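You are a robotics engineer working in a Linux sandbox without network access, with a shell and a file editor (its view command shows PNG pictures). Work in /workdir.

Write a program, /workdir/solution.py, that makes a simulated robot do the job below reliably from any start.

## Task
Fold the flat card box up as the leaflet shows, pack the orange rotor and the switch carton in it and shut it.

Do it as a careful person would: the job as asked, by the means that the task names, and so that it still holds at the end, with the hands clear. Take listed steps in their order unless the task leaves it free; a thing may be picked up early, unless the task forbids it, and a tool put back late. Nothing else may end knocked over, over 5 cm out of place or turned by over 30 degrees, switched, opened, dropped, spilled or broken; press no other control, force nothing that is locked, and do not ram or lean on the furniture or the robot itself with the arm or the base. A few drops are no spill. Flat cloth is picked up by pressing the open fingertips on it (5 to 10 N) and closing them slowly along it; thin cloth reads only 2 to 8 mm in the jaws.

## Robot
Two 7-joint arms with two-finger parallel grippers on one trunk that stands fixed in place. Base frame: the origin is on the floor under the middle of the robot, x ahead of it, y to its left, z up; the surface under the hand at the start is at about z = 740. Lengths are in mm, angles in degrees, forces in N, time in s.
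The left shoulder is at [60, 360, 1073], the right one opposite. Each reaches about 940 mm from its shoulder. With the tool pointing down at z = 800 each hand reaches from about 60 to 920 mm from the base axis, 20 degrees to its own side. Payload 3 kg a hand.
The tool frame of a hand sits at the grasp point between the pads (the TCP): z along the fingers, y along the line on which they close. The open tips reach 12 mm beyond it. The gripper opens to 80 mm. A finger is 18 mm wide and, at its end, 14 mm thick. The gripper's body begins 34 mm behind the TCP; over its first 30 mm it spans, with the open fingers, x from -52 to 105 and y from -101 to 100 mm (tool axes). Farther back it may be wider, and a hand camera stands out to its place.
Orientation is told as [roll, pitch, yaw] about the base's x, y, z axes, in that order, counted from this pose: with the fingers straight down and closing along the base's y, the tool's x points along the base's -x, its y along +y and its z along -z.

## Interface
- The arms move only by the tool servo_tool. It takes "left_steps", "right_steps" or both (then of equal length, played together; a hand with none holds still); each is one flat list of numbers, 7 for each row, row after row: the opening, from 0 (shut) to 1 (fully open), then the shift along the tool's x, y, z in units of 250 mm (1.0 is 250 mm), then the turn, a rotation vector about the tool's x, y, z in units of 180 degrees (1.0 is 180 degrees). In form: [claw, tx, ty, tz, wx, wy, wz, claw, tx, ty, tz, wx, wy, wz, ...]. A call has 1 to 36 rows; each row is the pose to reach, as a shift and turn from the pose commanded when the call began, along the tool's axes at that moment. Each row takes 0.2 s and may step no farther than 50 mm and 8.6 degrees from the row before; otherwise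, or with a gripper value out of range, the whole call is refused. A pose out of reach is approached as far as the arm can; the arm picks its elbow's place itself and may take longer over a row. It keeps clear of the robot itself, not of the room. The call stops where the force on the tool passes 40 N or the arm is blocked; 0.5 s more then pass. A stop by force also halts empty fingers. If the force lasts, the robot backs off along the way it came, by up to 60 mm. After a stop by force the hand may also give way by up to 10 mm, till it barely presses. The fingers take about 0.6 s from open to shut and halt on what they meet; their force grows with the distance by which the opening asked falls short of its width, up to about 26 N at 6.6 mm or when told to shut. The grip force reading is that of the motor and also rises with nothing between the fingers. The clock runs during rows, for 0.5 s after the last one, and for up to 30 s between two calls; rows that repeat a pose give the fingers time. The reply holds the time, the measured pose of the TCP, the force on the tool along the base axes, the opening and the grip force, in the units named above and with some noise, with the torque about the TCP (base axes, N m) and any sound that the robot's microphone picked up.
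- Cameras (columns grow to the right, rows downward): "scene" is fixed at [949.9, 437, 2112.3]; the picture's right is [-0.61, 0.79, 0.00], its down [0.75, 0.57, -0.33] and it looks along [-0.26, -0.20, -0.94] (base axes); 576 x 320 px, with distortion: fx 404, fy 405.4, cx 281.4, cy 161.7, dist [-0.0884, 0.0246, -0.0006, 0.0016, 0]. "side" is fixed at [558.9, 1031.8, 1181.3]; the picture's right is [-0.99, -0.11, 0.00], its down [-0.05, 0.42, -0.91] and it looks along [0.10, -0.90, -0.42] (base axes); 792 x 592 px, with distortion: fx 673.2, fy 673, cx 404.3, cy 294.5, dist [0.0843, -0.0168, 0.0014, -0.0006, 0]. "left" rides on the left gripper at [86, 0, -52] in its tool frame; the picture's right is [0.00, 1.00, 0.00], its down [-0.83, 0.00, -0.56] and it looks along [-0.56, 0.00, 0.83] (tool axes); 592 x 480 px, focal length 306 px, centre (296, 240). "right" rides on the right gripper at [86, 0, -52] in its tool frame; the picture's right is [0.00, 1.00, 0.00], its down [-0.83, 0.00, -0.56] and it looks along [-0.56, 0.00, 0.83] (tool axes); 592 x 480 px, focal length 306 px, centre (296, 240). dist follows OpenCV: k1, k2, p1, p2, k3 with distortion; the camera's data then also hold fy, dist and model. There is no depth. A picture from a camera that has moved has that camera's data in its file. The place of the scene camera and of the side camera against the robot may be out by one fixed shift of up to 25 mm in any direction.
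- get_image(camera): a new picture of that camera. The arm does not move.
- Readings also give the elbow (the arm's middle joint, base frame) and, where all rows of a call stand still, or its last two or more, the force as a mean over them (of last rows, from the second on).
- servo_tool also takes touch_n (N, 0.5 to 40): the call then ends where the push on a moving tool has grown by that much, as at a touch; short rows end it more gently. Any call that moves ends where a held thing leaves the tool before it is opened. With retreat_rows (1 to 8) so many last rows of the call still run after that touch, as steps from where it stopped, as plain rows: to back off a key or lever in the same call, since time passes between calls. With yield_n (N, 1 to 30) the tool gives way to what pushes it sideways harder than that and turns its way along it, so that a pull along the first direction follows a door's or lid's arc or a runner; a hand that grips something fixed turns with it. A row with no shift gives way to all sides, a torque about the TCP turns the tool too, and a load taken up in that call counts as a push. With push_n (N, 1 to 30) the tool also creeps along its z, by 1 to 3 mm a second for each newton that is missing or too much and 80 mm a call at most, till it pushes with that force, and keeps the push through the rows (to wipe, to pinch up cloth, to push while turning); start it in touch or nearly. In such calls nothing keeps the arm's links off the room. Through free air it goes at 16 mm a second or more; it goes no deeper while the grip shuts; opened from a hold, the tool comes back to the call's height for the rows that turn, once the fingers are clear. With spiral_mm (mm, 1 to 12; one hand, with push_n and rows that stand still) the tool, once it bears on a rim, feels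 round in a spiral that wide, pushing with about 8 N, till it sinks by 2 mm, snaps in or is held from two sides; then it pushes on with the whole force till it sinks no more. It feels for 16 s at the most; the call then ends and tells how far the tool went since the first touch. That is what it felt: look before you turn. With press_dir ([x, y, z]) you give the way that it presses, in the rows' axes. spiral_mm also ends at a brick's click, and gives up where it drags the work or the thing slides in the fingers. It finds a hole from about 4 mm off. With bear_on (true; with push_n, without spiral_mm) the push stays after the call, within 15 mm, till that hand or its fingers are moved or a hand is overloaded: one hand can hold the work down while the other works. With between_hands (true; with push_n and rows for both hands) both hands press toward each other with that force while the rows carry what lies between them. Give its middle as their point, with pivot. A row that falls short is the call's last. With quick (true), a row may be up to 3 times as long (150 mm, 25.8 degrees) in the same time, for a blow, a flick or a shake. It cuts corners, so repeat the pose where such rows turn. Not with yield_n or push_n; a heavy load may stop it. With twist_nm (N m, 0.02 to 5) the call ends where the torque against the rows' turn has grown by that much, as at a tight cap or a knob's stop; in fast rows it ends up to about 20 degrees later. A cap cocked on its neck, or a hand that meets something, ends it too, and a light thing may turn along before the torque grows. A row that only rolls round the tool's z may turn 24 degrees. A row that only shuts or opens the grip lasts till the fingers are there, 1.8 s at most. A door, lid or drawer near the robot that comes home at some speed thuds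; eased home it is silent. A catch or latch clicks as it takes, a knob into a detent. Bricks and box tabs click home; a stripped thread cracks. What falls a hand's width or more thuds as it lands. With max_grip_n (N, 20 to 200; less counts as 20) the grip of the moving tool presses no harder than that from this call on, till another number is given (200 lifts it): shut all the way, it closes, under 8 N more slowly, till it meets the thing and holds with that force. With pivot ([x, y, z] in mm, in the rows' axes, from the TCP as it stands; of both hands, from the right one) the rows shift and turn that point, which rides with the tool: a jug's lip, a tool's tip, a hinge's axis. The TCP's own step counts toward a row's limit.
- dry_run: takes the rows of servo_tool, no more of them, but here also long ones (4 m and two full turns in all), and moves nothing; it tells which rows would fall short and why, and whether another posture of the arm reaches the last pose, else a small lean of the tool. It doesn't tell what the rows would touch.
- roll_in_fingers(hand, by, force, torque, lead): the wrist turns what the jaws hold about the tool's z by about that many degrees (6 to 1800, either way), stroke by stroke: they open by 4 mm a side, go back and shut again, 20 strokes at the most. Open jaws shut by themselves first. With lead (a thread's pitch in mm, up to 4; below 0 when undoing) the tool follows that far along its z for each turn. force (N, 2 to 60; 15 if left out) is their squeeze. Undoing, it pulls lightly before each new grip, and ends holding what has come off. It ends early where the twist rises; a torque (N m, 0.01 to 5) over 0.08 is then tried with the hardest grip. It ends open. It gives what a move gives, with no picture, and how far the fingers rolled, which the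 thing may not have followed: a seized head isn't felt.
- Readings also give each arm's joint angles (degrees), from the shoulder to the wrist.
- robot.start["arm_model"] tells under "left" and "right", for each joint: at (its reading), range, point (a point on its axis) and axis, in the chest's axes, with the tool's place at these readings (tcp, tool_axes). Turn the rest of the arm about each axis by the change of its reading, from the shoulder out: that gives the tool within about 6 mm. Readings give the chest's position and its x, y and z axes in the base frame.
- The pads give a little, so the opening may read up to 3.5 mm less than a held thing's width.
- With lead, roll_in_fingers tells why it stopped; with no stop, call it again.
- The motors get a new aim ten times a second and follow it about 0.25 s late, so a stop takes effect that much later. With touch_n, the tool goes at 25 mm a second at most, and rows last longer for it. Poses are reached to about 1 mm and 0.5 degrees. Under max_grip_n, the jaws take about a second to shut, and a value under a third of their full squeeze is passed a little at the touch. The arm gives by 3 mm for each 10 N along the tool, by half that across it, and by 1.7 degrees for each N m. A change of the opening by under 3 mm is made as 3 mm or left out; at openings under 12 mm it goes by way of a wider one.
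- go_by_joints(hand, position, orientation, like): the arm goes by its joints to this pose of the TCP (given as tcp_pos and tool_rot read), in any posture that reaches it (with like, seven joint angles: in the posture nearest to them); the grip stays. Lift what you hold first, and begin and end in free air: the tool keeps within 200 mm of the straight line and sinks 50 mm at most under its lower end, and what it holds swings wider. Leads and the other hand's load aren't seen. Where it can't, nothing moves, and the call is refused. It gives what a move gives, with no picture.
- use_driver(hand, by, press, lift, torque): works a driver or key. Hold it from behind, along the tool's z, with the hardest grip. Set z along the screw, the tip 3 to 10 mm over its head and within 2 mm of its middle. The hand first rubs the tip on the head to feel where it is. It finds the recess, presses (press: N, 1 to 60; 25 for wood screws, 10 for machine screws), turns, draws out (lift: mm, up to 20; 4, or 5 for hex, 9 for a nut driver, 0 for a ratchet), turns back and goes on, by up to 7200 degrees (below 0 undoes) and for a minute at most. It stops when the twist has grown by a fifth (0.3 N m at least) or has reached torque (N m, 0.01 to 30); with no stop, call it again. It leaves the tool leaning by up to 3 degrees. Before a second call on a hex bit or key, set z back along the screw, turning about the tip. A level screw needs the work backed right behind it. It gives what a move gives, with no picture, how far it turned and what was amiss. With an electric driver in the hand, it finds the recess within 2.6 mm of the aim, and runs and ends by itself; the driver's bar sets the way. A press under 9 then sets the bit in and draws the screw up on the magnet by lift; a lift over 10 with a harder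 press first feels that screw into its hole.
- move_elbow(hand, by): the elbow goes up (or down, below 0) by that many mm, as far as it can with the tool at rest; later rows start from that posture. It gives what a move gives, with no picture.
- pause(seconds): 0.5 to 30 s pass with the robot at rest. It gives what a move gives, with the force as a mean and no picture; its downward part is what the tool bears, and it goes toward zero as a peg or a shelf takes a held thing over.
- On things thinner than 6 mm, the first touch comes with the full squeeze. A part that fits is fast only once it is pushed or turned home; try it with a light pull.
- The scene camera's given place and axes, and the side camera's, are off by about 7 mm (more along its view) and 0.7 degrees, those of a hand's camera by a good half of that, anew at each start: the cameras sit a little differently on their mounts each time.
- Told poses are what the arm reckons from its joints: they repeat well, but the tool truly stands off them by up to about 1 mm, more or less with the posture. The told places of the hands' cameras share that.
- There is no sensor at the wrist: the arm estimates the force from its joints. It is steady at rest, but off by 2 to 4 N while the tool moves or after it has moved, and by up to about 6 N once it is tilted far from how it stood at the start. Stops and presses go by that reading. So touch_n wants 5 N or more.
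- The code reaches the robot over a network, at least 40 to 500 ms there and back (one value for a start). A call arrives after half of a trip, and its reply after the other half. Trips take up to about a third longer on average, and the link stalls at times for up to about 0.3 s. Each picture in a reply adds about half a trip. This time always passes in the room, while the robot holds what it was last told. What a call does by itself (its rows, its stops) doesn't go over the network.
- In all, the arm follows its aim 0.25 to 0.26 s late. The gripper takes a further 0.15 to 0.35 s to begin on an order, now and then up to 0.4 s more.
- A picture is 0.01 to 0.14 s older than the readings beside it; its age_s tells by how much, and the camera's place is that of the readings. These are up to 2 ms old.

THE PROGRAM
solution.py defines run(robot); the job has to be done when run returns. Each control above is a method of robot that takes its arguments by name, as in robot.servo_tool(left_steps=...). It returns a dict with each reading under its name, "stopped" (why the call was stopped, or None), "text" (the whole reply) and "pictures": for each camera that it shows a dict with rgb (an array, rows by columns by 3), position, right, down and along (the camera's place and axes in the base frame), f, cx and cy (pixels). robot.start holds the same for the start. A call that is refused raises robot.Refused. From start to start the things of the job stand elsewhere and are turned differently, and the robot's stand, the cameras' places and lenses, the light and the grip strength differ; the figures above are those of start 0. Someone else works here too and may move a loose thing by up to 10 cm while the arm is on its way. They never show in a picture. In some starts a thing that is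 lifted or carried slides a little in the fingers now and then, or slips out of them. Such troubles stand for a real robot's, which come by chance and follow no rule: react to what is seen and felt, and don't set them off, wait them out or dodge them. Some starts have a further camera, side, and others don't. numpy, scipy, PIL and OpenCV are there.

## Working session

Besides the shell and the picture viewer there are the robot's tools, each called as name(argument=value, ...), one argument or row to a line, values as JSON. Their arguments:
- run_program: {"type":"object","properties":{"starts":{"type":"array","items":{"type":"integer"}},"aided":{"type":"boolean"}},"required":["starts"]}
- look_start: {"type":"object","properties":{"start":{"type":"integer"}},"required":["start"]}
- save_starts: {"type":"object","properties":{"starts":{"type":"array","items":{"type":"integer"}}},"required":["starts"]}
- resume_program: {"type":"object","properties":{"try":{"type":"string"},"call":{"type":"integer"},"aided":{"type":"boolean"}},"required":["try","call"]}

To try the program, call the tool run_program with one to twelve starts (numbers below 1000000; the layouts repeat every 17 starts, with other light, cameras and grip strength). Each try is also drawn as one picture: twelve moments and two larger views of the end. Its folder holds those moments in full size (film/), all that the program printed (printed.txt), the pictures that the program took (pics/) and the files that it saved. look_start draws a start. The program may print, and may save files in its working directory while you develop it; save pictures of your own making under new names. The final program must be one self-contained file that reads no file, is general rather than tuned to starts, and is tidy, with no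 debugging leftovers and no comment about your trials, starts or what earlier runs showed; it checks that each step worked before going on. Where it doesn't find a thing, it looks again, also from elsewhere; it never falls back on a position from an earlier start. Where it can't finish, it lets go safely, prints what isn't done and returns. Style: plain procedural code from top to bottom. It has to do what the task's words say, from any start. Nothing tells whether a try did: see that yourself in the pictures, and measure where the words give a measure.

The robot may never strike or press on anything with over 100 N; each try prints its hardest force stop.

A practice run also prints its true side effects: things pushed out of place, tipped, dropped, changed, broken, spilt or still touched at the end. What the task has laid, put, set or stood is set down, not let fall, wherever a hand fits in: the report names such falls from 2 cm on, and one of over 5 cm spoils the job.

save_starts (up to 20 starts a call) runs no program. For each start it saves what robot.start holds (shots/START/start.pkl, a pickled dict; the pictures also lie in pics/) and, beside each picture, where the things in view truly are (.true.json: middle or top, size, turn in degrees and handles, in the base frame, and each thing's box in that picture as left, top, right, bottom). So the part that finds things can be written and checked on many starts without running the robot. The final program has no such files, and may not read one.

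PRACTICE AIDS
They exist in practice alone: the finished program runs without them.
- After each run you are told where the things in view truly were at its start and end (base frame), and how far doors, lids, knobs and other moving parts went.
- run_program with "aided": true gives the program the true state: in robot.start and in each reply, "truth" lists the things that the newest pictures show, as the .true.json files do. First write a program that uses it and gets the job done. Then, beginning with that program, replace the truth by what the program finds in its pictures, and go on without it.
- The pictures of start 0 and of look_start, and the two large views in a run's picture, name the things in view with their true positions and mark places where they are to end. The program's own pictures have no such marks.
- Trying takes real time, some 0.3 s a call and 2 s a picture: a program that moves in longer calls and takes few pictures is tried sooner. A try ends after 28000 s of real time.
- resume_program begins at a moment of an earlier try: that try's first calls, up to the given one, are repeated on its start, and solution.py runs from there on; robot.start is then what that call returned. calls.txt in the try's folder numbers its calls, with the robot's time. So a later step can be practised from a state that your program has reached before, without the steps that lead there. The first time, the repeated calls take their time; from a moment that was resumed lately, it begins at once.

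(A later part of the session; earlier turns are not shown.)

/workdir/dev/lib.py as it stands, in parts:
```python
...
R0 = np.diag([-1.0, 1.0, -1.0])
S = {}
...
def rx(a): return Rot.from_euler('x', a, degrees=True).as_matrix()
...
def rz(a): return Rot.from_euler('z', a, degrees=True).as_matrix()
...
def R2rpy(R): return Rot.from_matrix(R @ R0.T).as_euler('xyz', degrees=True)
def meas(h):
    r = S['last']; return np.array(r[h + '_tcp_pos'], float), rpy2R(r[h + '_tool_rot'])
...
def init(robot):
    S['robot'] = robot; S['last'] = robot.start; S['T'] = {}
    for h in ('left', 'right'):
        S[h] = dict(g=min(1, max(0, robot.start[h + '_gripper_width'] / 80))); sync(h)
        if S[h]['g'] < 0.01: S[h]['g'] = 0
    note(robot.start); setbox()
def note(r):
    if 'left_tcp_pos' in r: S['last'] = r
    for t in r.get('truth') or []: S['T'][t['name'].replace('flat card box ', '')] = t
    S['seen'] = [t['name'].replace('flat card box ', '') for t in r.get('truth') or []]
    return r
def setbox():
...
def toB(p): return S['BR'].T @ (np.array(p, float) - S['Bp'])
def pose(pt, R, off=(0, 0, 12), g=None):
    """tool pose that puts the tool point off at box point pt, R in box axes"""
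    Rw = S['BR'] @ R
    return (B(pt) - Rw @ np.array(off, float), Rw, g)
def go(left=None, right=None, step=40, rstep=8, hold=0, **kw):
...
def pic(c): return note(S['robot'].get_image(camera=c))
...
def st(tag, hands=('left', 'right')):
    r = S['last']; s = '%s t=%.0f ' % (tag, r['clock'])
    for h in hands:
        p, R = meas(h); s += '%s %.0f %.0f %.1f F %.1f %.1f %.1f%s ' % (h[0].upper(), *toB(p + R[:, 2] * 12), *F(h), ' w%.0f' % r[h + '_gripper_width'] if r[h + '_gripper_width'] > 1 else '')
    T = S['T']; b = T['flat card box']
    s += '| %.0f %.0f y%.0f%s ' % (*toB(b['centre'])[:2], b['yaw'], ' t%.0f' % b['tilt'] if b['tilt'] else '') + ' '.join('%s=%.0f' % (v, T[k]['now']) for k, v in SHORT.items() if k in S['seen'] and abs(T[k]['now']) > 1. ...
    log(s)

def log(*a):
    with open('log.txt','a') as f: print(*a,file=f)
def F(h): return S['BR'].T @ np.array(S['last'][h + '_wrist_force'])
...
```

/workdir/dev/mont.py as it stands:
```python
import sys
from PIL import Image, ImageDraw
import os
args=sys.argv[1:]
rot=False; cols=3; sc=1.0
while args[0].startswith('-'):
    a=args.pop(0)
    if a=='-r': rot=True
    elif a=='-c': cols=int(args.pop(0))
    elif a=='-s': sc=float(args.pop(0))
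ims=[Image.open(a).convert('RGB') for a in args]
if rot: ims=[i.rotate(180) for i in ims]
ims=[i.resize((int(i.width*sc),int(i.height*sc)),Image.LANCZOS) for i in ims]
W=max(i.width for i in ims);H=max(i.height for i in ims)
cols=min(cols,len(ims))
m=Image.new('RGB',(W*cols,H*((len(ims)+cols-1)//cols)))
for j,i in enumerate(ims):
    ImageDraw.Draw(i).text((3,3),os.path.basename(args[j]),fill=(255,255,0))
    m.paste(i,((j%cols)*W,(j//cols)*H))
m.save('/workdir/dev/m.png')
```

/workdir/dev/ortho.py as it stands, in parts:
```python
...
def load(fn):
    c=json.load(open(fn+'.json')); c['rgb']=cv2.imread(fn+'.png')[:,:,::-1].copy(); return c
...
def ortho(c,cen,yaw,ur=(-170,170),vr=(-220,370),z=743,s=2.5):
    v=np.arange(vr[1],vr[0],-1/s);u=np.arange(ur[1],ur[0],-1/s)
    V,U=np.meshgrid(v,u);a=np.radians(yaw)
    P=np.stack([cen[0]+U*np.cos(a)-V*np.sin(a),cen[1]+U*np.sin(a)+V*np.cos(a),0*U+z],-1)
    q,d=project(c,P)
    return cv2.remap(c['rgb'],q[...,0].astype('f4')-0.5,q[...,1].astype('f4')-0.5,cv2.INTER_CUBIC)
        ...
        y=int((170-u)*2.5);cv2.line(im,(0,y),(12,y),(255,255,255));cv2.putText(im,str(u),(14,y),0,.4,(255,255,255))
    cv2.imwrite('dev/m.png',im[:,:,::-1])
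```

run_program(
  starts=[1],
  aided=true,
)

```text
start 1: the program ran to its end; ended at 55 s after 60 calls; force stops 0; side effects: none; picture: runs/010_start1/film.png
truly, at the start (base frame, mm): flat card box middle [599.0, 76.0, 741.0], turned 0.0 degrees; orange rotor middle [602.0, -228.0, 749.0], turned -91.0 degrees; flat card box inside top [599.0, 77.0, 743.0], turned 0.0 degrees; switch carton middle [424.0, -190.0, 749.0], turned -151.0 degrees; flat card box left side middle [481.0, 76.0, 741.0], turned to 0.0 degrees (shut 90.0, open 0.0); flat card box inner wall middle [598.0, -97.0, 741.0], turned to -0.0 degrees (shut 90.0, open 0.0); flat card box left back ear middle [482.0, 189.0, 741.0], turned to 0.0 degrees (shut 90.0, open 0.0); flat card box back wall middle [600.0, 189.0, 741.0], turned to -0.0 degrees (shut 90.0, open 0.0); flat card box wall top middle [599.0, -68.0, 741.0], turned to -0.0 degrees (shut 90.0, open 0.0); flat card box left front ear middle [481.0, -36.0, 741.0], turned to -0.0 degrees (shut 90.0, open 0.0); flat card box front wall middle [599.0, -38.0, 741.0], turned to -0.0 degrees (shut 90.0, open 0.0); flat card box left lid wing middle [493.0, 301.0, 741.0], turned to 0.0 degrees (shut 90.0, open 0.0); flat card box right side middle [717.0, 75.0, 741.0], turned to 0.0 degrees (shut 90.0, open 0.0); flat card box lid middle [600.0, 297.0, 741.0], turned to 0.0 degrees (shut 90.0, open 0.0); flat card box right back ear middle [718.0, 188.0, 741.0], turned to 0.0 degrees (shut 90.0, open 0.0); flat card box right front ear middle [717.0, -38.0, 741.0], turned to -0.0 degrees (shut 90.0, open 0.0)
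truly, at the end (base frame, mm): flat card box middle [599.0, 76.0, 741.0], turned 0.0 degrees; orange rotor middle [602.0, -228.0, 749.0], turned -91.0 degrees; flat card box inside top [599.0, 77.0, 743.0], turned 0.0 degrees; switch carton middle [424.0, -190.0, 749.0], turned -151.0 degrees; flat card box lid middle [600.0, 297.0, 741.0], turned to 0.0 degrees (shut 90.0, open 0.0); flat card box back wall middle [600.0, 189.0, 741.0], turned to -0.0 degrees (shut 90.0, open 0.0); flat card box left lid wing middle [493.0, 301.0, 741.0], turned to 0.0 degrees (shut 90.0, open 0.0); flat card box right lid wing middle [708.0, 300.0, 741.0], turned to 0.0 degrees (shut 90.0, open 0.0); flat card box lid flap middle [601.0, 400.0, 741.0], turned to 0.0 degrees (shut 90.0, open 0.0); flat card box inner wall middle [598.0, -97.0, 741.0], turned to -0.0 degrees (shut 90.0, open 0.0); flat card box left back ear middle [482.0, 189.0, 741.0], turned to 0.0 degrees (shut 90.0, open 0.0); flat card box right back ear middle [718.0, 188.0, 741.0], turned to 0.0 degrees (shut 90.0, open 0.0); flat card box wall top middle [599.0, -68.0, 741.0], turned to -0.0 degrees (shut 90.0, open 0.0); flat card box front wall middle [599.0, -38.0, 741.0], turned to -0.0 degrees (shut 90.0, open 0.0); leaflet middle [882.0, 253.0, 873.0], turned -81.0 degrees; flat card box right front ear middle [717.0, -38.0, 741.0], turned to -0.0 degrees (shut 90.0, open 0.0)
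truly, parts that move: flat card box left side turns from 90 (shut) to 0 (open) degrees: 0 at the start, 0 to 0 on the way, 0 at the end; flat card box inner wall turns from 90 (shut) to 0 (open) degrees: -0 at the start, -0 to -0 on the way, -0 at the end; flat card box left back ear turns from 90 (shut) to 0 (open) degrees: 0 at the start, 0 to 0 on the way, 0 at the end; flat card box back wall turns from 90 (shut) to 0 (open) degrees: -0 at the start, -0 to -0 on the way, -0 at the end; flat card box wall top turns from 90 (shut) to 0 (open) degrees: -0 at the start, -0 to -0 on the way, -0 at the end; flat card box left front ear turns from 90 (shut) to 0 (open) degrees: -0 at the start, -0 to -0 on the way, -0 at the end; flat card box front wall turns from 90 (shut) to 0 (open) degrees: -0 at the start, -0 to -0 on the way, -0 at the end; flat card box left lid wing turns from 90 (shut) to 0 (open) degrees: 0 at the start, 0 to 0 on the way, 0 at the end
```

```bash
cd /workdir; dev/L
```

```text
/workdir/runs/010_start1
right hand would fall short: row 18, 19, 20, 21, 22, 23, 24, 25, 26, 27, 28, 29, 30, 31, 32, 33, 34, 35 (row 18: the arm would meet the other arm; short by 9.0 mm and 0.0 degrees; no clear posture reaches the last pose from here; it does with the tool turned by [0.0, -15.0, 0.0] degrees about the base axes)
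-90 90 0 [110, 110, 90, 60, 80]
-90 90 10 [50, 60, 30, 10, 10]
-90 90 20 [-10, 0, -30, -30, -30]
-90 90 25 [-50, -30, -60, -50, -60]
90 -90 25 [None, -10, 20, 30, -20]
90 -90 35 [None, None, -60, -40, None]
90 -90 40 [None, None, None, None, None]
0 0 0 [100, 100, 90, 50, 80]
0 0 15 [20, 20, 0, -20, -20]
```

```bash
cd /workdir; cat dev/lib.py > solution.py; cat >> solution.py <<'E'
def run(robot):
    init(robot)
    RL = rx(-20) @ rz(-90) @ R0
    RR = rx(20) @ rz(90) @ R0
    oL=(8,0,11.3); off=(8,-14,11.3)
    V=-35; H=[5,35]
    go(left=pose([0,60,120],RL,oL,g=1), right=pose([-156,V,120],RR,off,g=0))
    go(left=pose(H+[10],RL,oL), right=pose([-156,V,10],RR,off)); st('above')
    go(left=pose(H+[-6],RL,oL), right=pose([-156,V,-0.7],RR,off), step=4, hold=2); st('bear')
    u=-140
    for i in range(5):
        r=go(right=pose([u,V,-0.5],RR,off),hold=1,step=5); st('u%d'%u)
        if F('right')[0]<-10: break
        u+=2.5
    Rr=-u-91.5
    def P(a,r=Rr): return pose([-91.5-r*np.cos(np.radians(a)),V,53*np.sin(np.radians(a))-(53-r)*np.sin(np.radians(a))*0.5],RR,off)
    for aa in ((2,4,6,8),(11,14,17,20),(25,30),(35,40),(45,50),(55,60)):
        go(right=[P(a) for a in aa],hold=2); st('a%d'%aa[-1])
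    pic('side')
    for u in (-120,-125,-130,-135,-140,-150):
        go(right=pose([u,V,35 if u>-128 else 22],RR,off),hold=2,step=4); st('u%d'%u,['right'])
    note(robot.pause(seconds=10)); st('wait',['right']); pic('side')
E
```

```text
(no output)
```

run_program(
  starts=[1],
  aided=true,
)

```text
start 1: the program ran to its end; ended at 50 s after 23 calls; force stops 1, the hardest at 47 N; side effects: spares is still touched; picture: runs/011_start1/film.png
truly, at the start (base frame, mm): flat card box middle [599.0, 76.0, 741.0], turned 0.0 degrees; orange rotor middle [602.0, -228.0, 749.0], turned -91.0 degrees; flat card box inside top [599.0, 77.0, 743.0], turned 0.0 degrees; switch carton middle [424.0, -190.0, 749.0], turned -151.0 degrees; flat card box left side middle [481.0, 76.0, 741.0], turned to 0.0 degrees (shut 90.0, open 0.0); flat card box inner wall middle [598.0, -97.0, 741.0], turned to -0.0 degrees (shut 90.0, open 0.0); flat card box left back ear middle [482.0, 189.0, 741.0], turned to 0.0 degrees (shut 90.0, open 0.0); flat card box back wall middle [600.0, 189.0, 741.0], turned to -0.0 degrees (shut 90.0, open 0.0); flat card box wall top middle [599.0, -68.0, 741.0], turned to -0.0 degrees (shut 90.0, open 0.0); flat card box left front ear middle [481.0, -36.0, 741.0], turned to -0.0 degrees (shut 90.0, open 0.0); flat card box front wall middle [599.0, -38.0, 741.0], turned to -0.0 degrees (shut 90.0, open 0.0); flat card box left lid wing middle [493.0, 301.0, 741.0], turned to 0.0 degrees (shut 90.0, open 0.0); flat card box right side middle [717.0, 75.0, 741.0], turned to 0.0 degrees (shut 90.0, open 0.0); flat card box lid middle [600.0, 297.0, 741.0], turned to 0.0 degrees (shut 90.0, open 0.0); flat card box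 right back ear middle [718.0, 188.0, 741.0], turned to 0.0 degrees (shut 90.0, open 0.0); flat card box right front ear middle [717.0, -38.0, 741.0], turned to -0.0 degrees (shut 90.0, open 0.0)
truly, at the end (base frame, mm): flat card box middle [616.0, 81.0, 741.0], turned 2.0 degrees; orange rotor middle [602.0, -228.0, 749.0], turned -91.0 degrees; flat card box inside top [616.0, 83.0, 743.0], turned 2.0 degrees; switch carton middle [424.0, -190.0, 749.0], turned -151.0 degrees; flat card box left side middle [498.0, 76.0, 742.0], turned to 1.4 degrees (shut 90.0, open 0.0); flat card box back wall middle [612.0, 194.0, 741.0], turned to 0.0 degrees (shut 90.0, open 0.0); flat card box left front ear middle [503.0, -36.0, 742.0], turned to 0.0 degrees (shut 90.0, open 0.0); flat card box right side middle [734.0, 86.0, 742.0], turned to 0.0 degrees (shut 90.0, open 0.0); flat card box left back ear middle [494.0, 189.0, 742.0], turned to 0.0 degrees (shut 90.0, open 0.0); flat card box front wall middle [621.0, -32.0, 741.0], turned to -0.0 degrees (shut 90.0, open 0.0); flat card box right back ear middle [730.0, 198.0, 742.0], turned to 0.0 degrees (shut 90.0, open 0.0); flat card box wall top middle [622.0, -62.0, 741.0], turned to 0.0 degrees (shut 90.0, open 0.0); flat card box right front ear middle [739.0, -27.0, 742.0], turned to 0.0 degrees (shut 90.0, open 0.0); flat card box lid middle [607.0, 302.0, 741.0], turned to -0.0 degrees (shut 90.0, open 0.0); flat card box inner wall middle [623.0, -92.0, 742.0], turned to 0.0 degrees (shut 90.0, open 0.0); flat card box left lid wing middle [500.0, 301.0, 742.0], turned to 0.0 degrees (shut 90.0, open 0.0)
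truly, parts that move: flat card box left side turns from 90 (shut) to 0 (open) degrees: 0 at the start, 0 to 1.4 on the way, 1.4 at the end; flat card box inner wall turns from 90 (shut) to 0 (open) degrees: -0 at the start, -0 to -0 on the way, 0 at the end; flat card box left back ear turns from 90 (shut) to 0 (open) degrees: 0 at the start, 0 to 0 on the way, 0 at the end; flat card box back wall turns from 90 (shut) to 0 (open) degrees: -0 at the start, -0 to -0 on the way, 0 at the end; flat card box wall top turns from 90 (shut) to 0 (open) degrees: -0 at the start, -0 to -0 on the way, 0 at the end; flat card box left front ear turns from 90 (shut) to 0 (open) degrees: -0 at the start, -0 to -0 on the way, 0 at the end; flat card box front wall turns from 90 (shut) to 0 (open) degrees: -0 at the start, -0 to -0 on the way, -0 at the end; flat card box left lid wing turns from 90 (shut) to 0 (open) degrees: 0 at the start, 0 to 0 on the way, 0 at the end
```

```bash
cd /workdir; dev/L
```

```text
/workdir/runs/011_start1
above t=5 L 5 27 12.1 F 0.2 3.2 -0.6 w80 R -170 -28 12.3 F 1.1 -1.0 -0.2 | -0 0 y0 
bear t=7 L 5 27 6.2 F -6.8 5.1 24.0 w80 R -170 -27 3.5 F 2.3 -1.0 4.4 | -0 0 y0 
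 >> stopped in row 4 (right hand): the force on the tool passed its limit at 47 N 
u-140 t=9 L 6 27 6.6 F 2.1 2.7 2.4 w80 R -162 -28 3.6 F 2.3 -0.9 0.9 | 4 0 y0 
u-137 t=11 L 6 27 6.6 F 2.4 3.0 2.8 w80 R -153 -27 3.3 F -5.5 -2.1 9.7 | 6 1 y0 
u-135 t=12 L 5 27 6.5 F 2.7 2.5 2.8 w80 R -151 -27 3.4 F -4.8 -2.7 8.8 | 8 2 y1 
u-132 t=14 L 5 27 6.5 F 2.2 2.9 3.3 w80 R -148 -28 3.4 F -4.6 -3.0 8.0 | 10 3 y1 
u-130 t=15 L 5 27 6.5 F 2.0 3.1 3.0 w80 R -145 -28 3.3 F -5.1 -3.5 8.2 | 13 3 y2 
a8 t=17 L 6 28 6.5 F 2.3 2.8 3.2 w80 R -140 -27 7.9 F 1.8 -0.5 0.7 | 17 5 y2 
a20 t=19 L 6 27 6.5 F 2.3 2.9 3.3 w80 R -139 -27 16.4 F 1.6 0.0 0.2 | 17 5 y2 
a30 t=21 L 6 27 6.5 F 2.3 2.9 3.3 w80 R -136 -27 24.1 F 1.6 -0.9 0.5 | 17 5 y2 
a40 t=23 L 6 27 6.5 F 2.1 2.9 3.4 w80 R -133 -26 29.9 F 0.5 -0.5 0.3 | 17 5 y2 
a50 t=25 L 6 27 6.5 F 2.1 2.8 3.3 w80 R -128 -27 36.1 F 1.2 -0.2 0.0 | 17 5 y2 
a60 t=26 L 6 27 6.5 F 2.2 2.8 3.4 w80 R -123 -26 40.5 F 1.6 0.0 -0.7 | 17 5 y2 
u-120 t=29 R -133 -27 36.9 F 0.7 0.0 -0.5 | 17 5 y2 
u-125 t=31 R -139 -27 36.5 F 0.5 -0.9 0.0 | 17 5 y2 
u-130 t=33 R -144 -27 23.6 F 2.4 -1.2 0.4 | 17 5 y2 
u-135 t=35 R -148 -27 23.8 F 2.3 -0.9 0.2 | 17 5 y2 
u-140 t=37 R -154 -27 23.6 F 2.4 -0.4 0.7 | 17 5 y2 
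u-150 t=38 R -163 -27 23.9 F 2.6 0.3 1.2 | 17 5 y2 
wait t=50 R -163 -27 23.8 F 2.6 0.4 1.2 | 17 5 y2 
```

```bash
cd /workdir; cat dev/lib.py > solution.py; cat >> solution.py <<'E'
def run(robot):
    init(robot)
    RL = rx(-20) @ rz(-90) @ R0
    RR = rx(20) @ rz(90) @ R0
    oL=(8,0,11.3); off=(8,-14,11.3)
    V=-35; H=[5,35]
    go(left=pose([0,60,120],RL,oL,g=1), right=pose([-148,V,120],RR,off,g=0))
    go(left=pose(H+[10],RL,oL), right=pose([-148,V,10],RR,off)); st('above')
    go(left=pose(H+[-6],RL,oL), right=pose([-148,V,0],RR,off), step=4, hold=2); st('bear')
    u=-146; z=0
    for i in range(12):
        r=go(right=pose([u,V,z],RR,off),hold=1,step=1); st('u%d z%.1f'%(u,z))
        z+=np.clip((F('right')[2]-2)/4,-0.4,2)
        if F('right')[0]<-9: break
        u+=2
    Rr=-u-91.5
    def P(a,r=Rr): return pose([-91.5-r*np.cos(np.radians(a)),V,z+53*np.sin(np.radians(a))-(53-r)*np.sin(np.radians(a))*0.5],RR,off)
    for aa in ((2,4,6,8),(11,14,17,20),(25,30),(35,40),(45,50),(55,60)):
        go(right=[P(a) for a in aa],hold=2); st('a%d'%aa[-1])
    pic('side')
    for u in (-120,-125,-130,-135,-140,-150):
        go(right=pose([u,V,35 if u>-128 else 22],RR,off),hold=2,step=4); st('u%d'%u,['right'])
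    note(robot.pause(seconds=10)); st('wait',['right']); pic('side')
E
```

```text
(no output)
```

run_program(
  starts=[1],
  aided=true,
)

```text
start 1: the program ran to its end; ended at 57 s after 25 calls; force stops 0; side effects: spares is still touched; picture: runs/012_start1/film.png
truly, at the start (base frame, mm): flat card box middle [599.0, 76.0, 741.0], turned 0.0 degrees; orange rotor middle [602.0, -228.0, 749.0], turned -91.0 degrees; flat card box inside top [599.0, 77.0, 743.0], turned 0.0 degrees; switch carton middle [424.0, -190.0, 749.0], turned -151.0 degrees; flat card box left side middle [481.0, 76.0, 741.0], turned to 0.0 degrees (shut 90.0, open 0.0); flat card box inner wall middle [598.0, -97.0, 741.0], turned to -0.0 degrees (shut 90.0, open 0.0); flat card box left back ear middle [482.0, 189.0, 741.0], turned to 0.0 degrees (shut 90.0, open 0.0); flat card box back wall middle [600.0, 189.0, 741.0], turned to -0.0 degrees (shut 90.0, open 0.0); flat card box wall top middle [599.0, -68.0, 741.0], turned to -0.0 degrees (shut 90.0, open 0.0); flat card box left front ear middle [481.0, -36.0, 741.0], turned to -0.0 degrees (shut 90.0, open 0.0); flat card box front wall middle [599.0, -38.0, 741.0], turned to -0.0 degrees (shut 90.0, open 0.0); flat card box left lid wing middle [493.0, 301.0, 741.0], turned to 0.0 degrees (shut 90.0, open 0.0); flat card box right side middle [717.0, 75.0, 741.0], turned to 0.0 degrees (shut 90.0, open 0.0); flat card box lid middle [600.0, 297.0, 741.0], turned to 0.0 degrees (shut 90.0, open 0.0); flat card box right back ear middle [718.0, 188.0, 741.0], turned to 0.0 degrees (shut 90.0, open 0.0); flat card box right front ear middle [717.0, -38.0, 741.0], turned to -0.0 degrees (shut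 90.0, open 0.0)
truly, at the end (base frame, mm): flat card box middle [604.0, 76.0, 741.0], turned 0.0 degrees; orange rotor middle [602.0, -228.0, 749.0], turned -91.0 degrees; flat card box inside top [604.0, 78.0, 743.0], turned 0.0 degrees; switch carton middle [424.0, -190.0, 749.0], turned -151.0 degrees; flat card box left side middle [489.0, 76.0, 752.0], turned to 24.1 degrees (shut 90.0, open 0.0); flat card box back wall middle [604.0, 190.0, 741.0], turned to 0.0 degrees (shut 90.0, open 0.0); flat card box left front ear middle [489.0, -36.0, 752.0], turned to 0.0 degrees (shut 90.0, open 0.0); flat card box right side middle [723.0, 77.0, 742.0], turned to 0.0 degrees (shut 90.0, open 0.0); flat card box right back ear middle [722.0, 189.0, 742.0], turned to 0.0 degrees (shut 90.0, open 0.0); flat card box left back ear middle [489.0, 189.0, 752.0], turned to 0.0 degrees (shut 90.0, open 0.0); flat card box front wall middle [605.0, -37.0, 742.0], turned to 0.0 degrees (shut 90.0, open 0.0); flat card box wall top middle [605.0, -67.0, 742.0], turned to -0.0 degrees (shut 90.0, open 0.0); flat card box right front ear middle [723.0, -36.0, 742.0], turned to 0.0 degrees (shut 90.0, open 0.0); flat card box lid middle [604.0, 298.0, 741.0], turned to -0.0 degrees (shut 90.0, open 0.0); flat card box inner wall middle [605.0, -96.0, 742.0], turned to -0.0 degrees (shut 90.0, open 0.0); flat card box right lid wing middle [712.0, 301.0, 742.0], turned to 0.0 degrees (shut 90.0, open 0.0)
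truly, parts that move: flat card box left side turns from 90 (shut) to 0 (open) degrees: 0 at the start, 0 to 55.4 on the way, 24.1 at the end; flat card box inner wall turns from 90 (shut) to 0 (open) degrees: -0 at the start, -0 to -0 on the way, -0 at the end; flat card box left back ear turns from 90 (shut) to 0 (open) degrees: 0 at the start, 0 to 0 on the way, 0 at the end; flat card box back wall turns from 90 (shut) to 0 (open) degrees: -0 at the start, -0 to -0 on the way, 0 at the end; flat card box wall top turns from 90 (shut) to 0 (open) degrees: -0 at the start, -0 to -0 on the way, -0 at the end; flat card box left front ear turns from 90 (shut) to 0 (open) degrees: -0 at the start, -0 to -0 on the way, 0 at the end; flat card box front wall turns from 90 (shut) to 0 (open) degrees: -0 at the start, -0 to -0 on the way, 0 at the end; flat card box left lid wing turns from 90 (shut) to 0 (open) degrees: 0 at the start, 0 to 0 on the way, 0 at the end
```

```bash
cd /workdir; dev/L
```

```text
/workdir/runs/012_start1
above t=6 L 5 28 11.7 F 0.3 3.4 0.5 w80 R -162 -26 13.0 F 0.7 -0.8 0.2 | -0 0 y0 
bear t=9 L 6 27 6.2 F -6.9 3.1 23.9 w80 R -163 -27 3.5 F -0.2 0.3 4.2 | 1 -1 y0 
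u-146 z0.0 t=10 L 6 27 6.2 F -6.4 2.9 23.7 w80 R -161 -28 3.5 F -1.7 -1.6 4.5 | 1 -1 y0 
u-144 z0.6 t=12 L 6 27 6.2 F -6.0 2.8 23.6 w80 R -158 -28 3.4 F -1.3 -1.3 3.9 | 1 -1 y0 
u-142 z1.1 t=14 L 6 27 6.2 F -5.4 2.6 23.6 w80 R -157 -28 3.5 F -0.8 -1.7 0.9 | 1 -1 y0 
u-140 z0.8 t=16 L 7 27 6.1 F -3.2 2.5 22.6 w80 R -156 -28 3.1 F -6.1 -3.2 4.0 | 2 0 y0 
u-138 z1.3 t=17 L 7 28 6.2 F -2.3 2.6 22.0 w80 R -155 -28 3.3 F -6.5 -3.2 2.3 | 3 0 y0 
u-136 z1.4 t=19 L 8 28 6.3 F -0.4 3.3 21.1 w80 R -154 -28 3.2 F -8.4 -3.7 3.1 | 3 0 y0 
u-134 z1.7 t=21 L 9 28 6.4 F 1.4 3.4 20.2 w80 R -153 -28 3.4 F -10.2 -4.2 3.8 | 4 0 y0 
a8 t=23 L 9 28 6.4 F 2.5 3.4 20.0 w80 R -152 -28 9.2 F -7.6 -2.9 -0.5 | 5 0 y0 Ls=6
a20 t=25 L 9 28 6.3 F 3.0 3.3 19.8 w80 R -150 -28 18.6 F -7.1 -3.0 -2.7 | 5 0 y0 Ls=17
a30 t=27 L 9 28 6.4 F 3.4 3.3 19.7 w80 R -147 -28 26.7 F -7.0 -4.0 -1.2 | 5 0 y0 Ls=26
a40 t=29 L 9 28 6.4 F 3.7 3.3 19.6 w80 R -142 -28 33.5 F -7.2 -3.0 -0.3 | 5 0 y0 Ls=35
a50 t=31 L 10 28 6.4 F 4.0 3.4 19.4 w80 R -137 -27 40.4 F -7.1 -3.9 1.8 | 5 0 y0 Ls=45
a60 t=32 L 10 28 6.4 F 4.2 3.5 19.2 w80 R -130 -27 46.5 F -5.7 -4.5 3.9 | 5 0 y0 Ls=55
u-120 t=35 R -138 -27 38.6 F -8.6 -4.2 6.8 | 6 0 y0 Ls=43
u-125 t=37 R -140 -27 37.1 F -1.4 -1.9 1.0 | 6 0 y0 Ls=40
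u-130 t=39 R -147 -27 24.6 F -4.8 -2.6 3.4 | 6 0 y0 Ls=24
u-135 t=41 R -149 -27 24.3 F 1.0 -0.9 1.0 | 6 0 y0 Ls=24
u-140 t=43 R -154 -27 24.6 F 1.2 -0.8 1.1 | 6 0 y0 Ls=24
u-150 t=45 R -164 -27 23.9 F 1.4 -0.7 1.0 | 6 0 y0 Ls=24
wait t=56 R -164 -28 23.9 F 1.4 -0.6 1.0 | 5 0 y0 Ls=24
```

```bash
cd /workdir; cat > dev/lay.py <<'E'
import sys; sys.path.insert(0,'dev')
from ortho import *
tiles=[]
for s in range(17):
    c=load(f'shots/{s}/pics/000_scene')
    im=ortho(c,(0,0),0,ur=(300,1100),vr=(-450,850),z=740,s=0.28).copy()
    for y,col in ((-360,(255,0,255)),(360,(0,255,255))):
        cv2.circle(im,(int((850-y)*.28),int((1100-60)*.28)),int(805*.28),col,1)
    for x in (400,600,800,1000): cv2.line(im,(0,int((1100-x)*.28)),(8,int((1100-x)*.28)),(255,255,255))
    cv2.putText(im,str(s),(10,14),0,.5,(255,255,0),2)
    tiles.append(im)
tiles+= [tiles[0]*0]*3
m=np.vstack([np.hstack(tiles[i*4:i*4+4]) for i in range(5)])
cv2.imwrite('dev/m.png',m[:,:,::-1])
E
python3 dev/lay.py
```

```text
(no output)
```

View /workdir/dev/m.png

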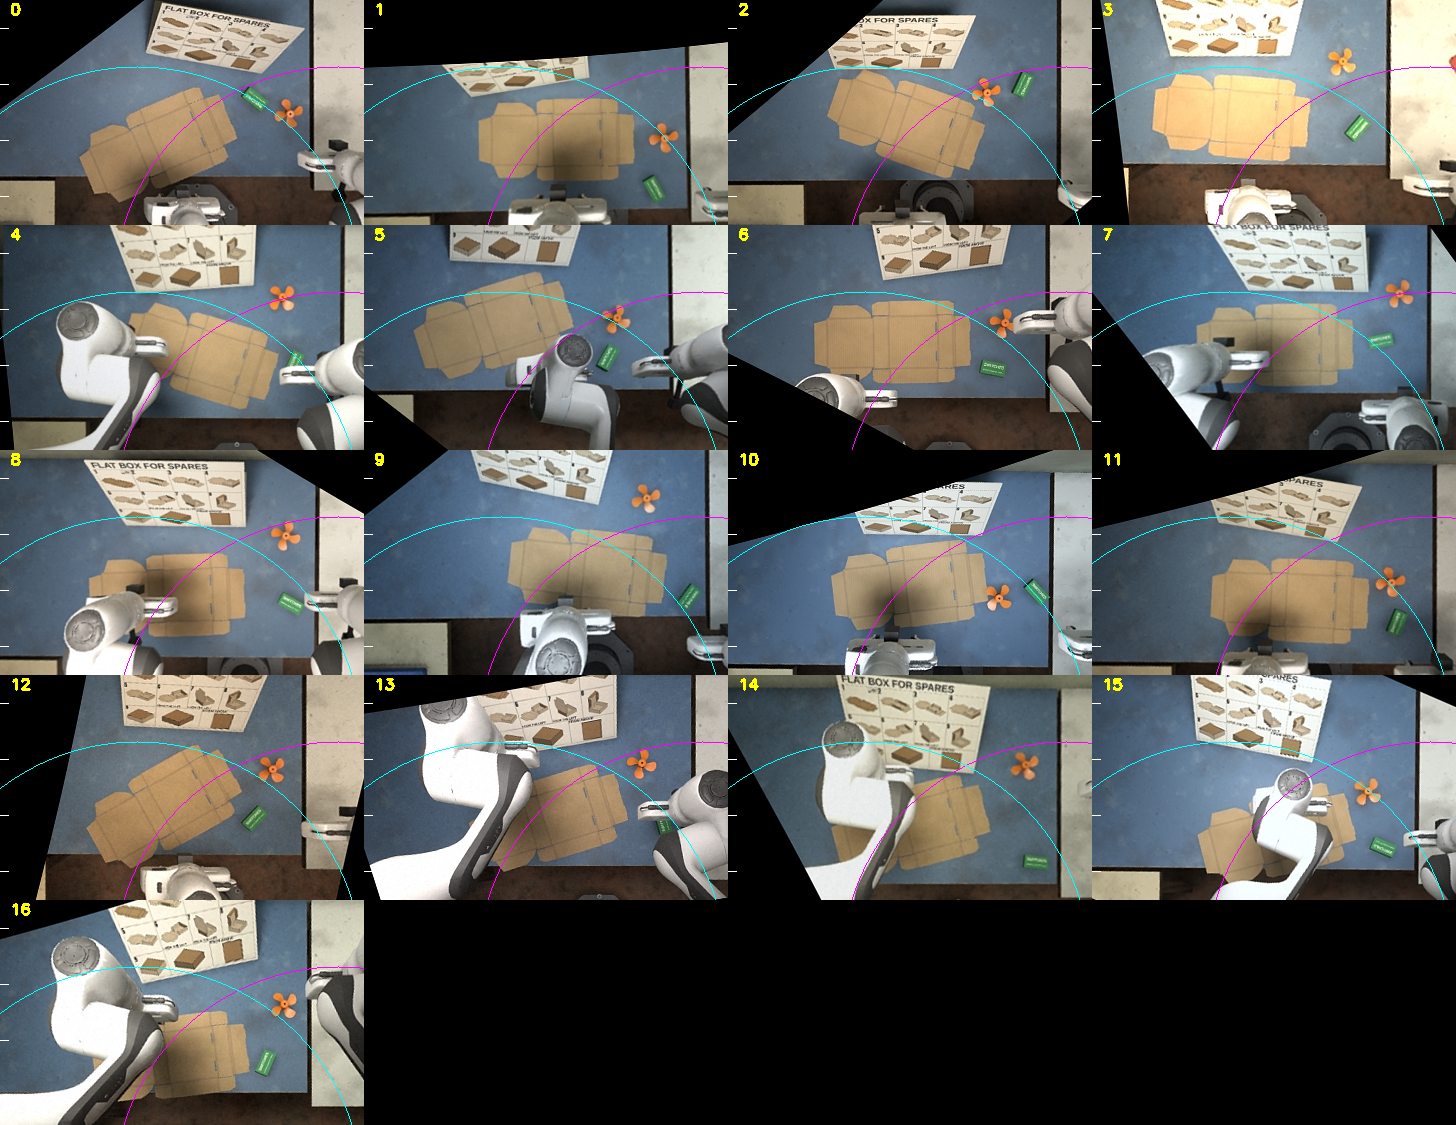

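```bash
cd /workdir; cat > dev/steps.py <<'E'
U, V, Z = np.eye(3)
def LV(t): return rx(-t) @ rz(-90) @ R0
def RV(t): return rx(t) @ rz(90) @ R0
def cs(a): return np.cos(np.radians(a)), np.sin(np.radians(a))
def tare(h): S[h]['f0'] = np.array(S['last'][h + '_wrist_force'], float)
def Ft(h): return S['BR'].T @ (np.array(S['last'][h + '_wrist_force']) - S[h]['f0'])
def at(h, off):
    p, R = meas(h); return toB(p + R @ np.array(off, float))
def shift(h, d, g=None, **kw): return go(**{h: (S[h]['p'] + S['BR'] @ np.array(d, float), None, g)}, **kw)
def mv(h, w, **kw): return go(**{h: w}, **kw)
def press(h, pt, R, off, n, g=None):
    pt = np.array(pt, float)
    mv(h, pose(pt + 6 * Z, R, off, g), step=20, hold=2); tare(h)
    mv(h, pose(pt - n / 6 * Z - n / 14 * U, R, off), step=3, hold=1)
    for i in range(4):
        f = Ft(h)
        if abs(f[2] - n) < 3: break
        shift(h, [0, 0, np.clip((f[2] - n) / 3.4, -3, 3)], step=2, hold=1)
def drag(cen, yaw):
    R = LV(0); off = (0, 0, 12)
    mv('left', pose([0, 113, 80], R, off, 1))
    press('left', [0, 113, 3], R, off, 10); st('drag0', ['left'])
    p, Rw = S['left']['p'], S['left']['R']
    dR = rz(yaw) @ S['BR'].T
    mv('left', (np.r_[cen, 740] + dR @ (p - S['Bp']), dR @ Rw, None), step=10, rstep=2, hold=1); st('drag1', ['left'])
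    shift('left', [0, 0, 40]); setbox(); log('box', S['Bp'], R2rpy(S['BR'] @ R0))
def engage(h, edge, n, R, off, over=False, want=9):
    """put the finger against the edge point; n = outward direction. Returns the commanded contact point"""
    q = np.array(edge, float) + 4 * n
    mv(h, pose(q + 6 * Z, R, off, 0), step=20, hold=2); tare(h)
    q[2] = -3 if over else -0.3
    mv(h, pose(q, R, off), step=3, hold=1); st('  down', [h])
    for i in range(14):
        f = Ft(h); fn = f @ n
        if fn > want and i > 2: break
        if not over: q[2] += np.clip((f[2] - 2.5) / 4, -0.7, 2)
        q -= n * (3 if i == 0 else 2)
        mv(h, pose(q, R, off), step=1.5, hold=1)
    st('  engaged %d %s' % (i, q))
    return q
def raise_side(s, over):
    R = LV(20); off = (9, -12 * s, 12); n = s * U; v = 40
    mv('left', pose([s * 150, v, 70], R, off, 0))
    q = engage('left', [s * 145, v, 0], n, R, off, over)
    pre = 145 - q @ n; real = 145 - at('left', off) @ n
    log('   pre', pre, real)
    def P(a, pre):
        c, sn = cs(a)
        return pose([s * (91.5 + 53.5 * c + 1.5 * sn - pre), v, q[2] + 53.5 * sn + 1.5 * (1 - c)], R, off)
    mv('left', [P(a, pre) for a in (2, 4, 7, 10, 14, 18, 22, 26, 30)], hold=1); st('  a30')
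    mv('left', [P(a, pre - (a - 30) / 40 * 3) for a in range(35, 71, 5)], hold=1); st('  a70')
    shift('left', 35 * n + 3 * Z, step=8); st('  rel'); shift('left', 40 * Z)
def sides1():
    go(left=pose([0, 160, 100], LV(20), g=0), right=pose([0, -30, 80], RV(20), (9, 0, 12), 1))
    press('right', [0, -30, 3], RV(20), (9, 0, 12), 26); st('hold')
    for s in (-1, 1):
        setbox(); raise_side(s, s < 0)
    shift('right', 90 * Z)
E
cat > dev/mk <<'E'
#!/bin/bash
cd /workdir; cat dev/lib.py dev/steps.py > solution.py; cat >> solution.py
E
chmod +x dev/mk; dev/mk <<'E'
def run(robot):
    init(robot)
    drag([505, 110], 0); pic('scene'); setbox()
    sides1(); pic('scene'); pic('side'); st('end')
E
```

```text
(no output)
```

run_program(
  starts=[1],
  aided=true,
)

```text
start 1: the program ran to its end; ended at 103 s after 59 calls; force stops 1, the hardest at 77 N; side effects: none; picture: runs/013_start1/film.png
truly, at the start (base frame, mm): flat card box middle [599.0, 76.0, 741.0], turned 0.0 degrees; orange rotor middle [602.0, -228.0, 749.0], turned -91.0 degrees; flat card box inside top [599.0, 77.0, 743.0], turned 0.0 degrees; switch carton middle [424.0, -190.0, 749.0], turned -151.0 degrees; flat card box left side middle [481.0, 76.0, 741.0], turned to 0.0 degrees (shut 90.0, open 0.0); flat card box inner wall middle [598.0, -97.0, 741.0], turned to -0.0 degrees (shut 90.0, open 0.0); flat card box left back ear middle [482.0, 189.0, 741.0], turned to 0.0 degrees (shut 90.0, open 0.0); flat card box back wall middle [600.0, 189.0, 741.0], turned to -0.0 degrees (shut 90.0, open 0.0); flat card box wall top middle [599.0, -68.0, 741.0], turned to -0.0 degrees (shut 90.0, open 0.0); flat card box left front ear middle [481.0, -36.0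, 741.0], turned to -0.0 degrees (shut 90.0, open 0.0); flat card box front wall middle [599.0, -38.0, 741.0], turned to -0.0 degrees (shut 90.0, open 0.0); flat card box left lid wing middle [493.0, 301.0, 741.0], turned to 0.0 degrees (shut 90.0, open 0.0); flat card box right side middle [717.0, 75.0, 741.0], turned to 0.0 degrees (shut 90.0, open 0.0); flat card box lid middle [600.0, 297.0, 741.0], turned to 0.0 degrees (shut 90.0, open 0.0); flat card box right back ear middle [718.0, 188.0, 741.0], turned to 0.0 degrees (shut 90.0, open 0.0); flat card box right front ear middle [717.0, -38.0, 741.0], turned to -0.0 degrees (shut 90.0, open 0.0)
truly, at the end (base frame, mm): flat card box middle [529.0, 106.0, 742.0], turned 1.0 degrees; orange rotor middle [602.0, -228.0, 749.0], turned -91.0 degrees; flat card box inside top [529.0, 108.0, 743.0], turned 1.0 degrees; switch carton middle [424.0, -190.0, 749.0], turned -151.0 degrees; flat card box right side middle [647.0, 109.0, 742.0], turned to 0.0 degrees (shut 90.0, open 0.0); flat card box front wall middle [532.0, -7.0, 742.0], turned to 0.0 degrees (shut 90.0, open 0.0); flat card box right back ear middle [644.0, 222.0, 742.0], turned to 0.0 degrees (shut 90.0, open 0.0); flat card box wall top middle [533.0, -37.0, 742.0], turned to 0.0 degrees (shut 90.0, open 0.0); flat card box left side middle [411.0, 103.0, 742.0], turned to 0.0 degrees (shut 90.0, open 0.0); flat card box right front ear middle [650.0, -3.0, 742.0], turned to 0.0 degrees (shut 90.0, open 0.0); flat card box back wall middle [526.0, 220.0, 742.0], turned to 0.0 degrees (shut 90.0, open 0.0); flat card box inner wall middle [534.0, -66.0, 742.0], turned to 0.0 degrees (shut 90.0, open 0.0); flat card box left front ear middle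 [414.0, -9.0, 742.0], turned to 0.0 degrees (shut 90.0, open 0.0); leaflet middle [882.0, 253.0, 873.0], turned -81.0 degrees; flat card box left back ear middle [408.0, 216.0, 742.0], turned to 0.0 degrees (shut 90.0, open 0.0); flat card box right lid wing middle [631.0, 334.0, 742.0], turned to 0.0 degrees (shut 90.0, open 0.0)
truly, parts that move: flat card box left side turns from 90 (shut) to 0 (open) degrees: 0 at the start, 0 to 0 on the way, 0 at the end; flat card box inner wall turns from 90 (shut) to 0 (open) degrees: -0 at the start, -0 to -0 on the way, 0 at the end; flat card box left back ear turns from 90 (shut) to 0 (open) degrees: 0 at the start, 0 to 0 on the way, 0 at the end; flat card box back wall turns from 90 (shut) to 0 (open) degrees: -0 at the start, -0 to -0 on the way, 0 at the end; flat card box wall top turns from 90 (shut) to 0 (open) degrees: -0 at the start, -0 to -0 on the way, 0 at the end; flat card box left front ear turns from 90 (shut) to 0 (open) degrees: -0 at the start, -0 to -0 on the way, 0 at the end; flat card box front wall turns from 90 (shut) to 0 (open) degrees: -0 at the start, -0 to -0 on the way, 0 at the end; flat card box left lid wing turns from 90 (shut) to 0 (open) degrees: 0 at the start, 0 to 0.1 on the way, 0.1 at the end
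```

```bash
cd /workdir; dev/L
```

```text
/workdir/runs/013_start1
drag0 t=9 L 0 113 3.5 F -0.8 2.5 10.0 w80 | 1 0 y0 
drag1 t=12 L -93 146 3.7 F 3.3 0.5 8.7 w80 | -57 27 y2 
box [541.4 103.4 740. ] [0. 0. 2.1]
hold t=28 L 0 160 100.3 F -0.8 1.5 -0.3 R -1 -22 5.8 F -4.7 -5.1 25.9 w80 | -0 -0 y2 
 down t=35 L -160 32 3.3 F 0.3 3.6 13.8 | 1 1 y2 
 >> stopped in row 1 (left hand): the arm was blocked (hand on something outside); the commanded pose is now the measured one
 >> stopped in row 3 (left hand): the arm was blocked (hand on something outside); the commanded pose is now the measured one
 >> stopped in row 3 (left hand): the arm was blocked (hand on something outside); the commanded pose is now the measured one
 >> stopped in row 2 (left hand): the arm was blocked (arm near the other arm); the commanded pose is now the measured one
 >> stopped in row 2 (left hand): the arm was blocked (arm near the other arm); the commanded pose is now the measured one
 >> stopped in row 2 (left hand): the arm was blocked (arm near the other arm); the commanded pose is now the measured one
 >> stopped in row 2 (left hand): the arm was blocked (arm near the other arm); the commanded pose is now the measured one
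 >> stopped in row 2 (left hand): the arm was blocked (arm near the other arm); the commanded pose is now the measured one
 >> stopped in row 2 (left hand): the arm was blocked (arm near the other arm); the commanded pose is now the measured one
 >> stopped in row 3 (left hand): the arm was blocked (arm near the other arm); the commanded pose is now the measured one
 >> stopped in row 3 (left hand): the arm was blocked (forearm on the other arm); the commanded pose is now the measured one
 >> stopped in row 2 (left hand): the arm was blocked (forearm on the other arm); the commanded pose is now the measured one
 engaged 13 [-120. 40. -3.] t=54 L -153 33 3.4 F -0.5 4.4 0.1 R -0 -22 6.3 F 2.6 -0.4 1.1 w80 | 5 0 y2 
 pre 25.0 4.030503335122347
 >> stopped in row 2 (left hand): the force on the tool passed its limit at 77 N 
 a30 t=56 L -146 32 5.1 F 3.5 3.9 2.9 w2 R -1 -21 6.4 F 1.3 -0.6 0.6 w80 | 18 1 y3 
 a70 t=59 L -102 31 49.5 F 0.5 2.8 -0.3 R -0 -21 6.5 F 1.7 0.2 1.1 w80 | 18 1 y3 
 rel t=61 L -138 32 51.8 F 0.6 1.9 -1.8 R -0 -21 6.4 F 1.8 0.2 1.1 w80 | 18 1 y3 
 down t=69 L 159 31 3.7 F -4.7 4.1 9.5 | 0 -0 y3 
 engaged 13 [120. 40. 2.] t=91 L 131 32 3.7 F 2.7 1.4 4.3 R -19 -22 6.5 F 0.9 -0.7 0.3 w80 | -29 2 y2 
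 pre 25.0 25.535589983235752
 a30 t=94 L 123 31 28.8 F 0.3 1.2 -0.5 R -19 -22 6.5 F 0.9 -0.7 0.3 w80 | -31 2 y1 
 a70 t=97 L 100 31 53.8 F 2.2 1.4 1.2 R -19 -22 6.5 F 0.9 -0.9 0.3 w80 | -31 2 y1 
 rel t=99 L 134 32 55.8 F -0.8 2.7 1.0 R -19 -22 6.5 F 1.0 -0.9 0.3 w80 | -31 2 y1 
end t=102 L 135 31 95.5 F 1.4 1.6 0.6 R -19 -23 96.8 F 1.7 -0.8 0.1 w80 | -31 2 y1 
```

```bash
cd /workdir/runs/013_start1/film; ls; python3 ../../../dev/mont.py -c 2 -s 0.9 $(ls | sed -n '4p;6p')
```

```text
00_0s.png
01_12s.png
02_14s.png
03_25s.png
04_36s.png
05_47s.png
06_53s.png
07_65s.png
08_77s.png
09_90s.png
10_97s.png
11_103s.png
```

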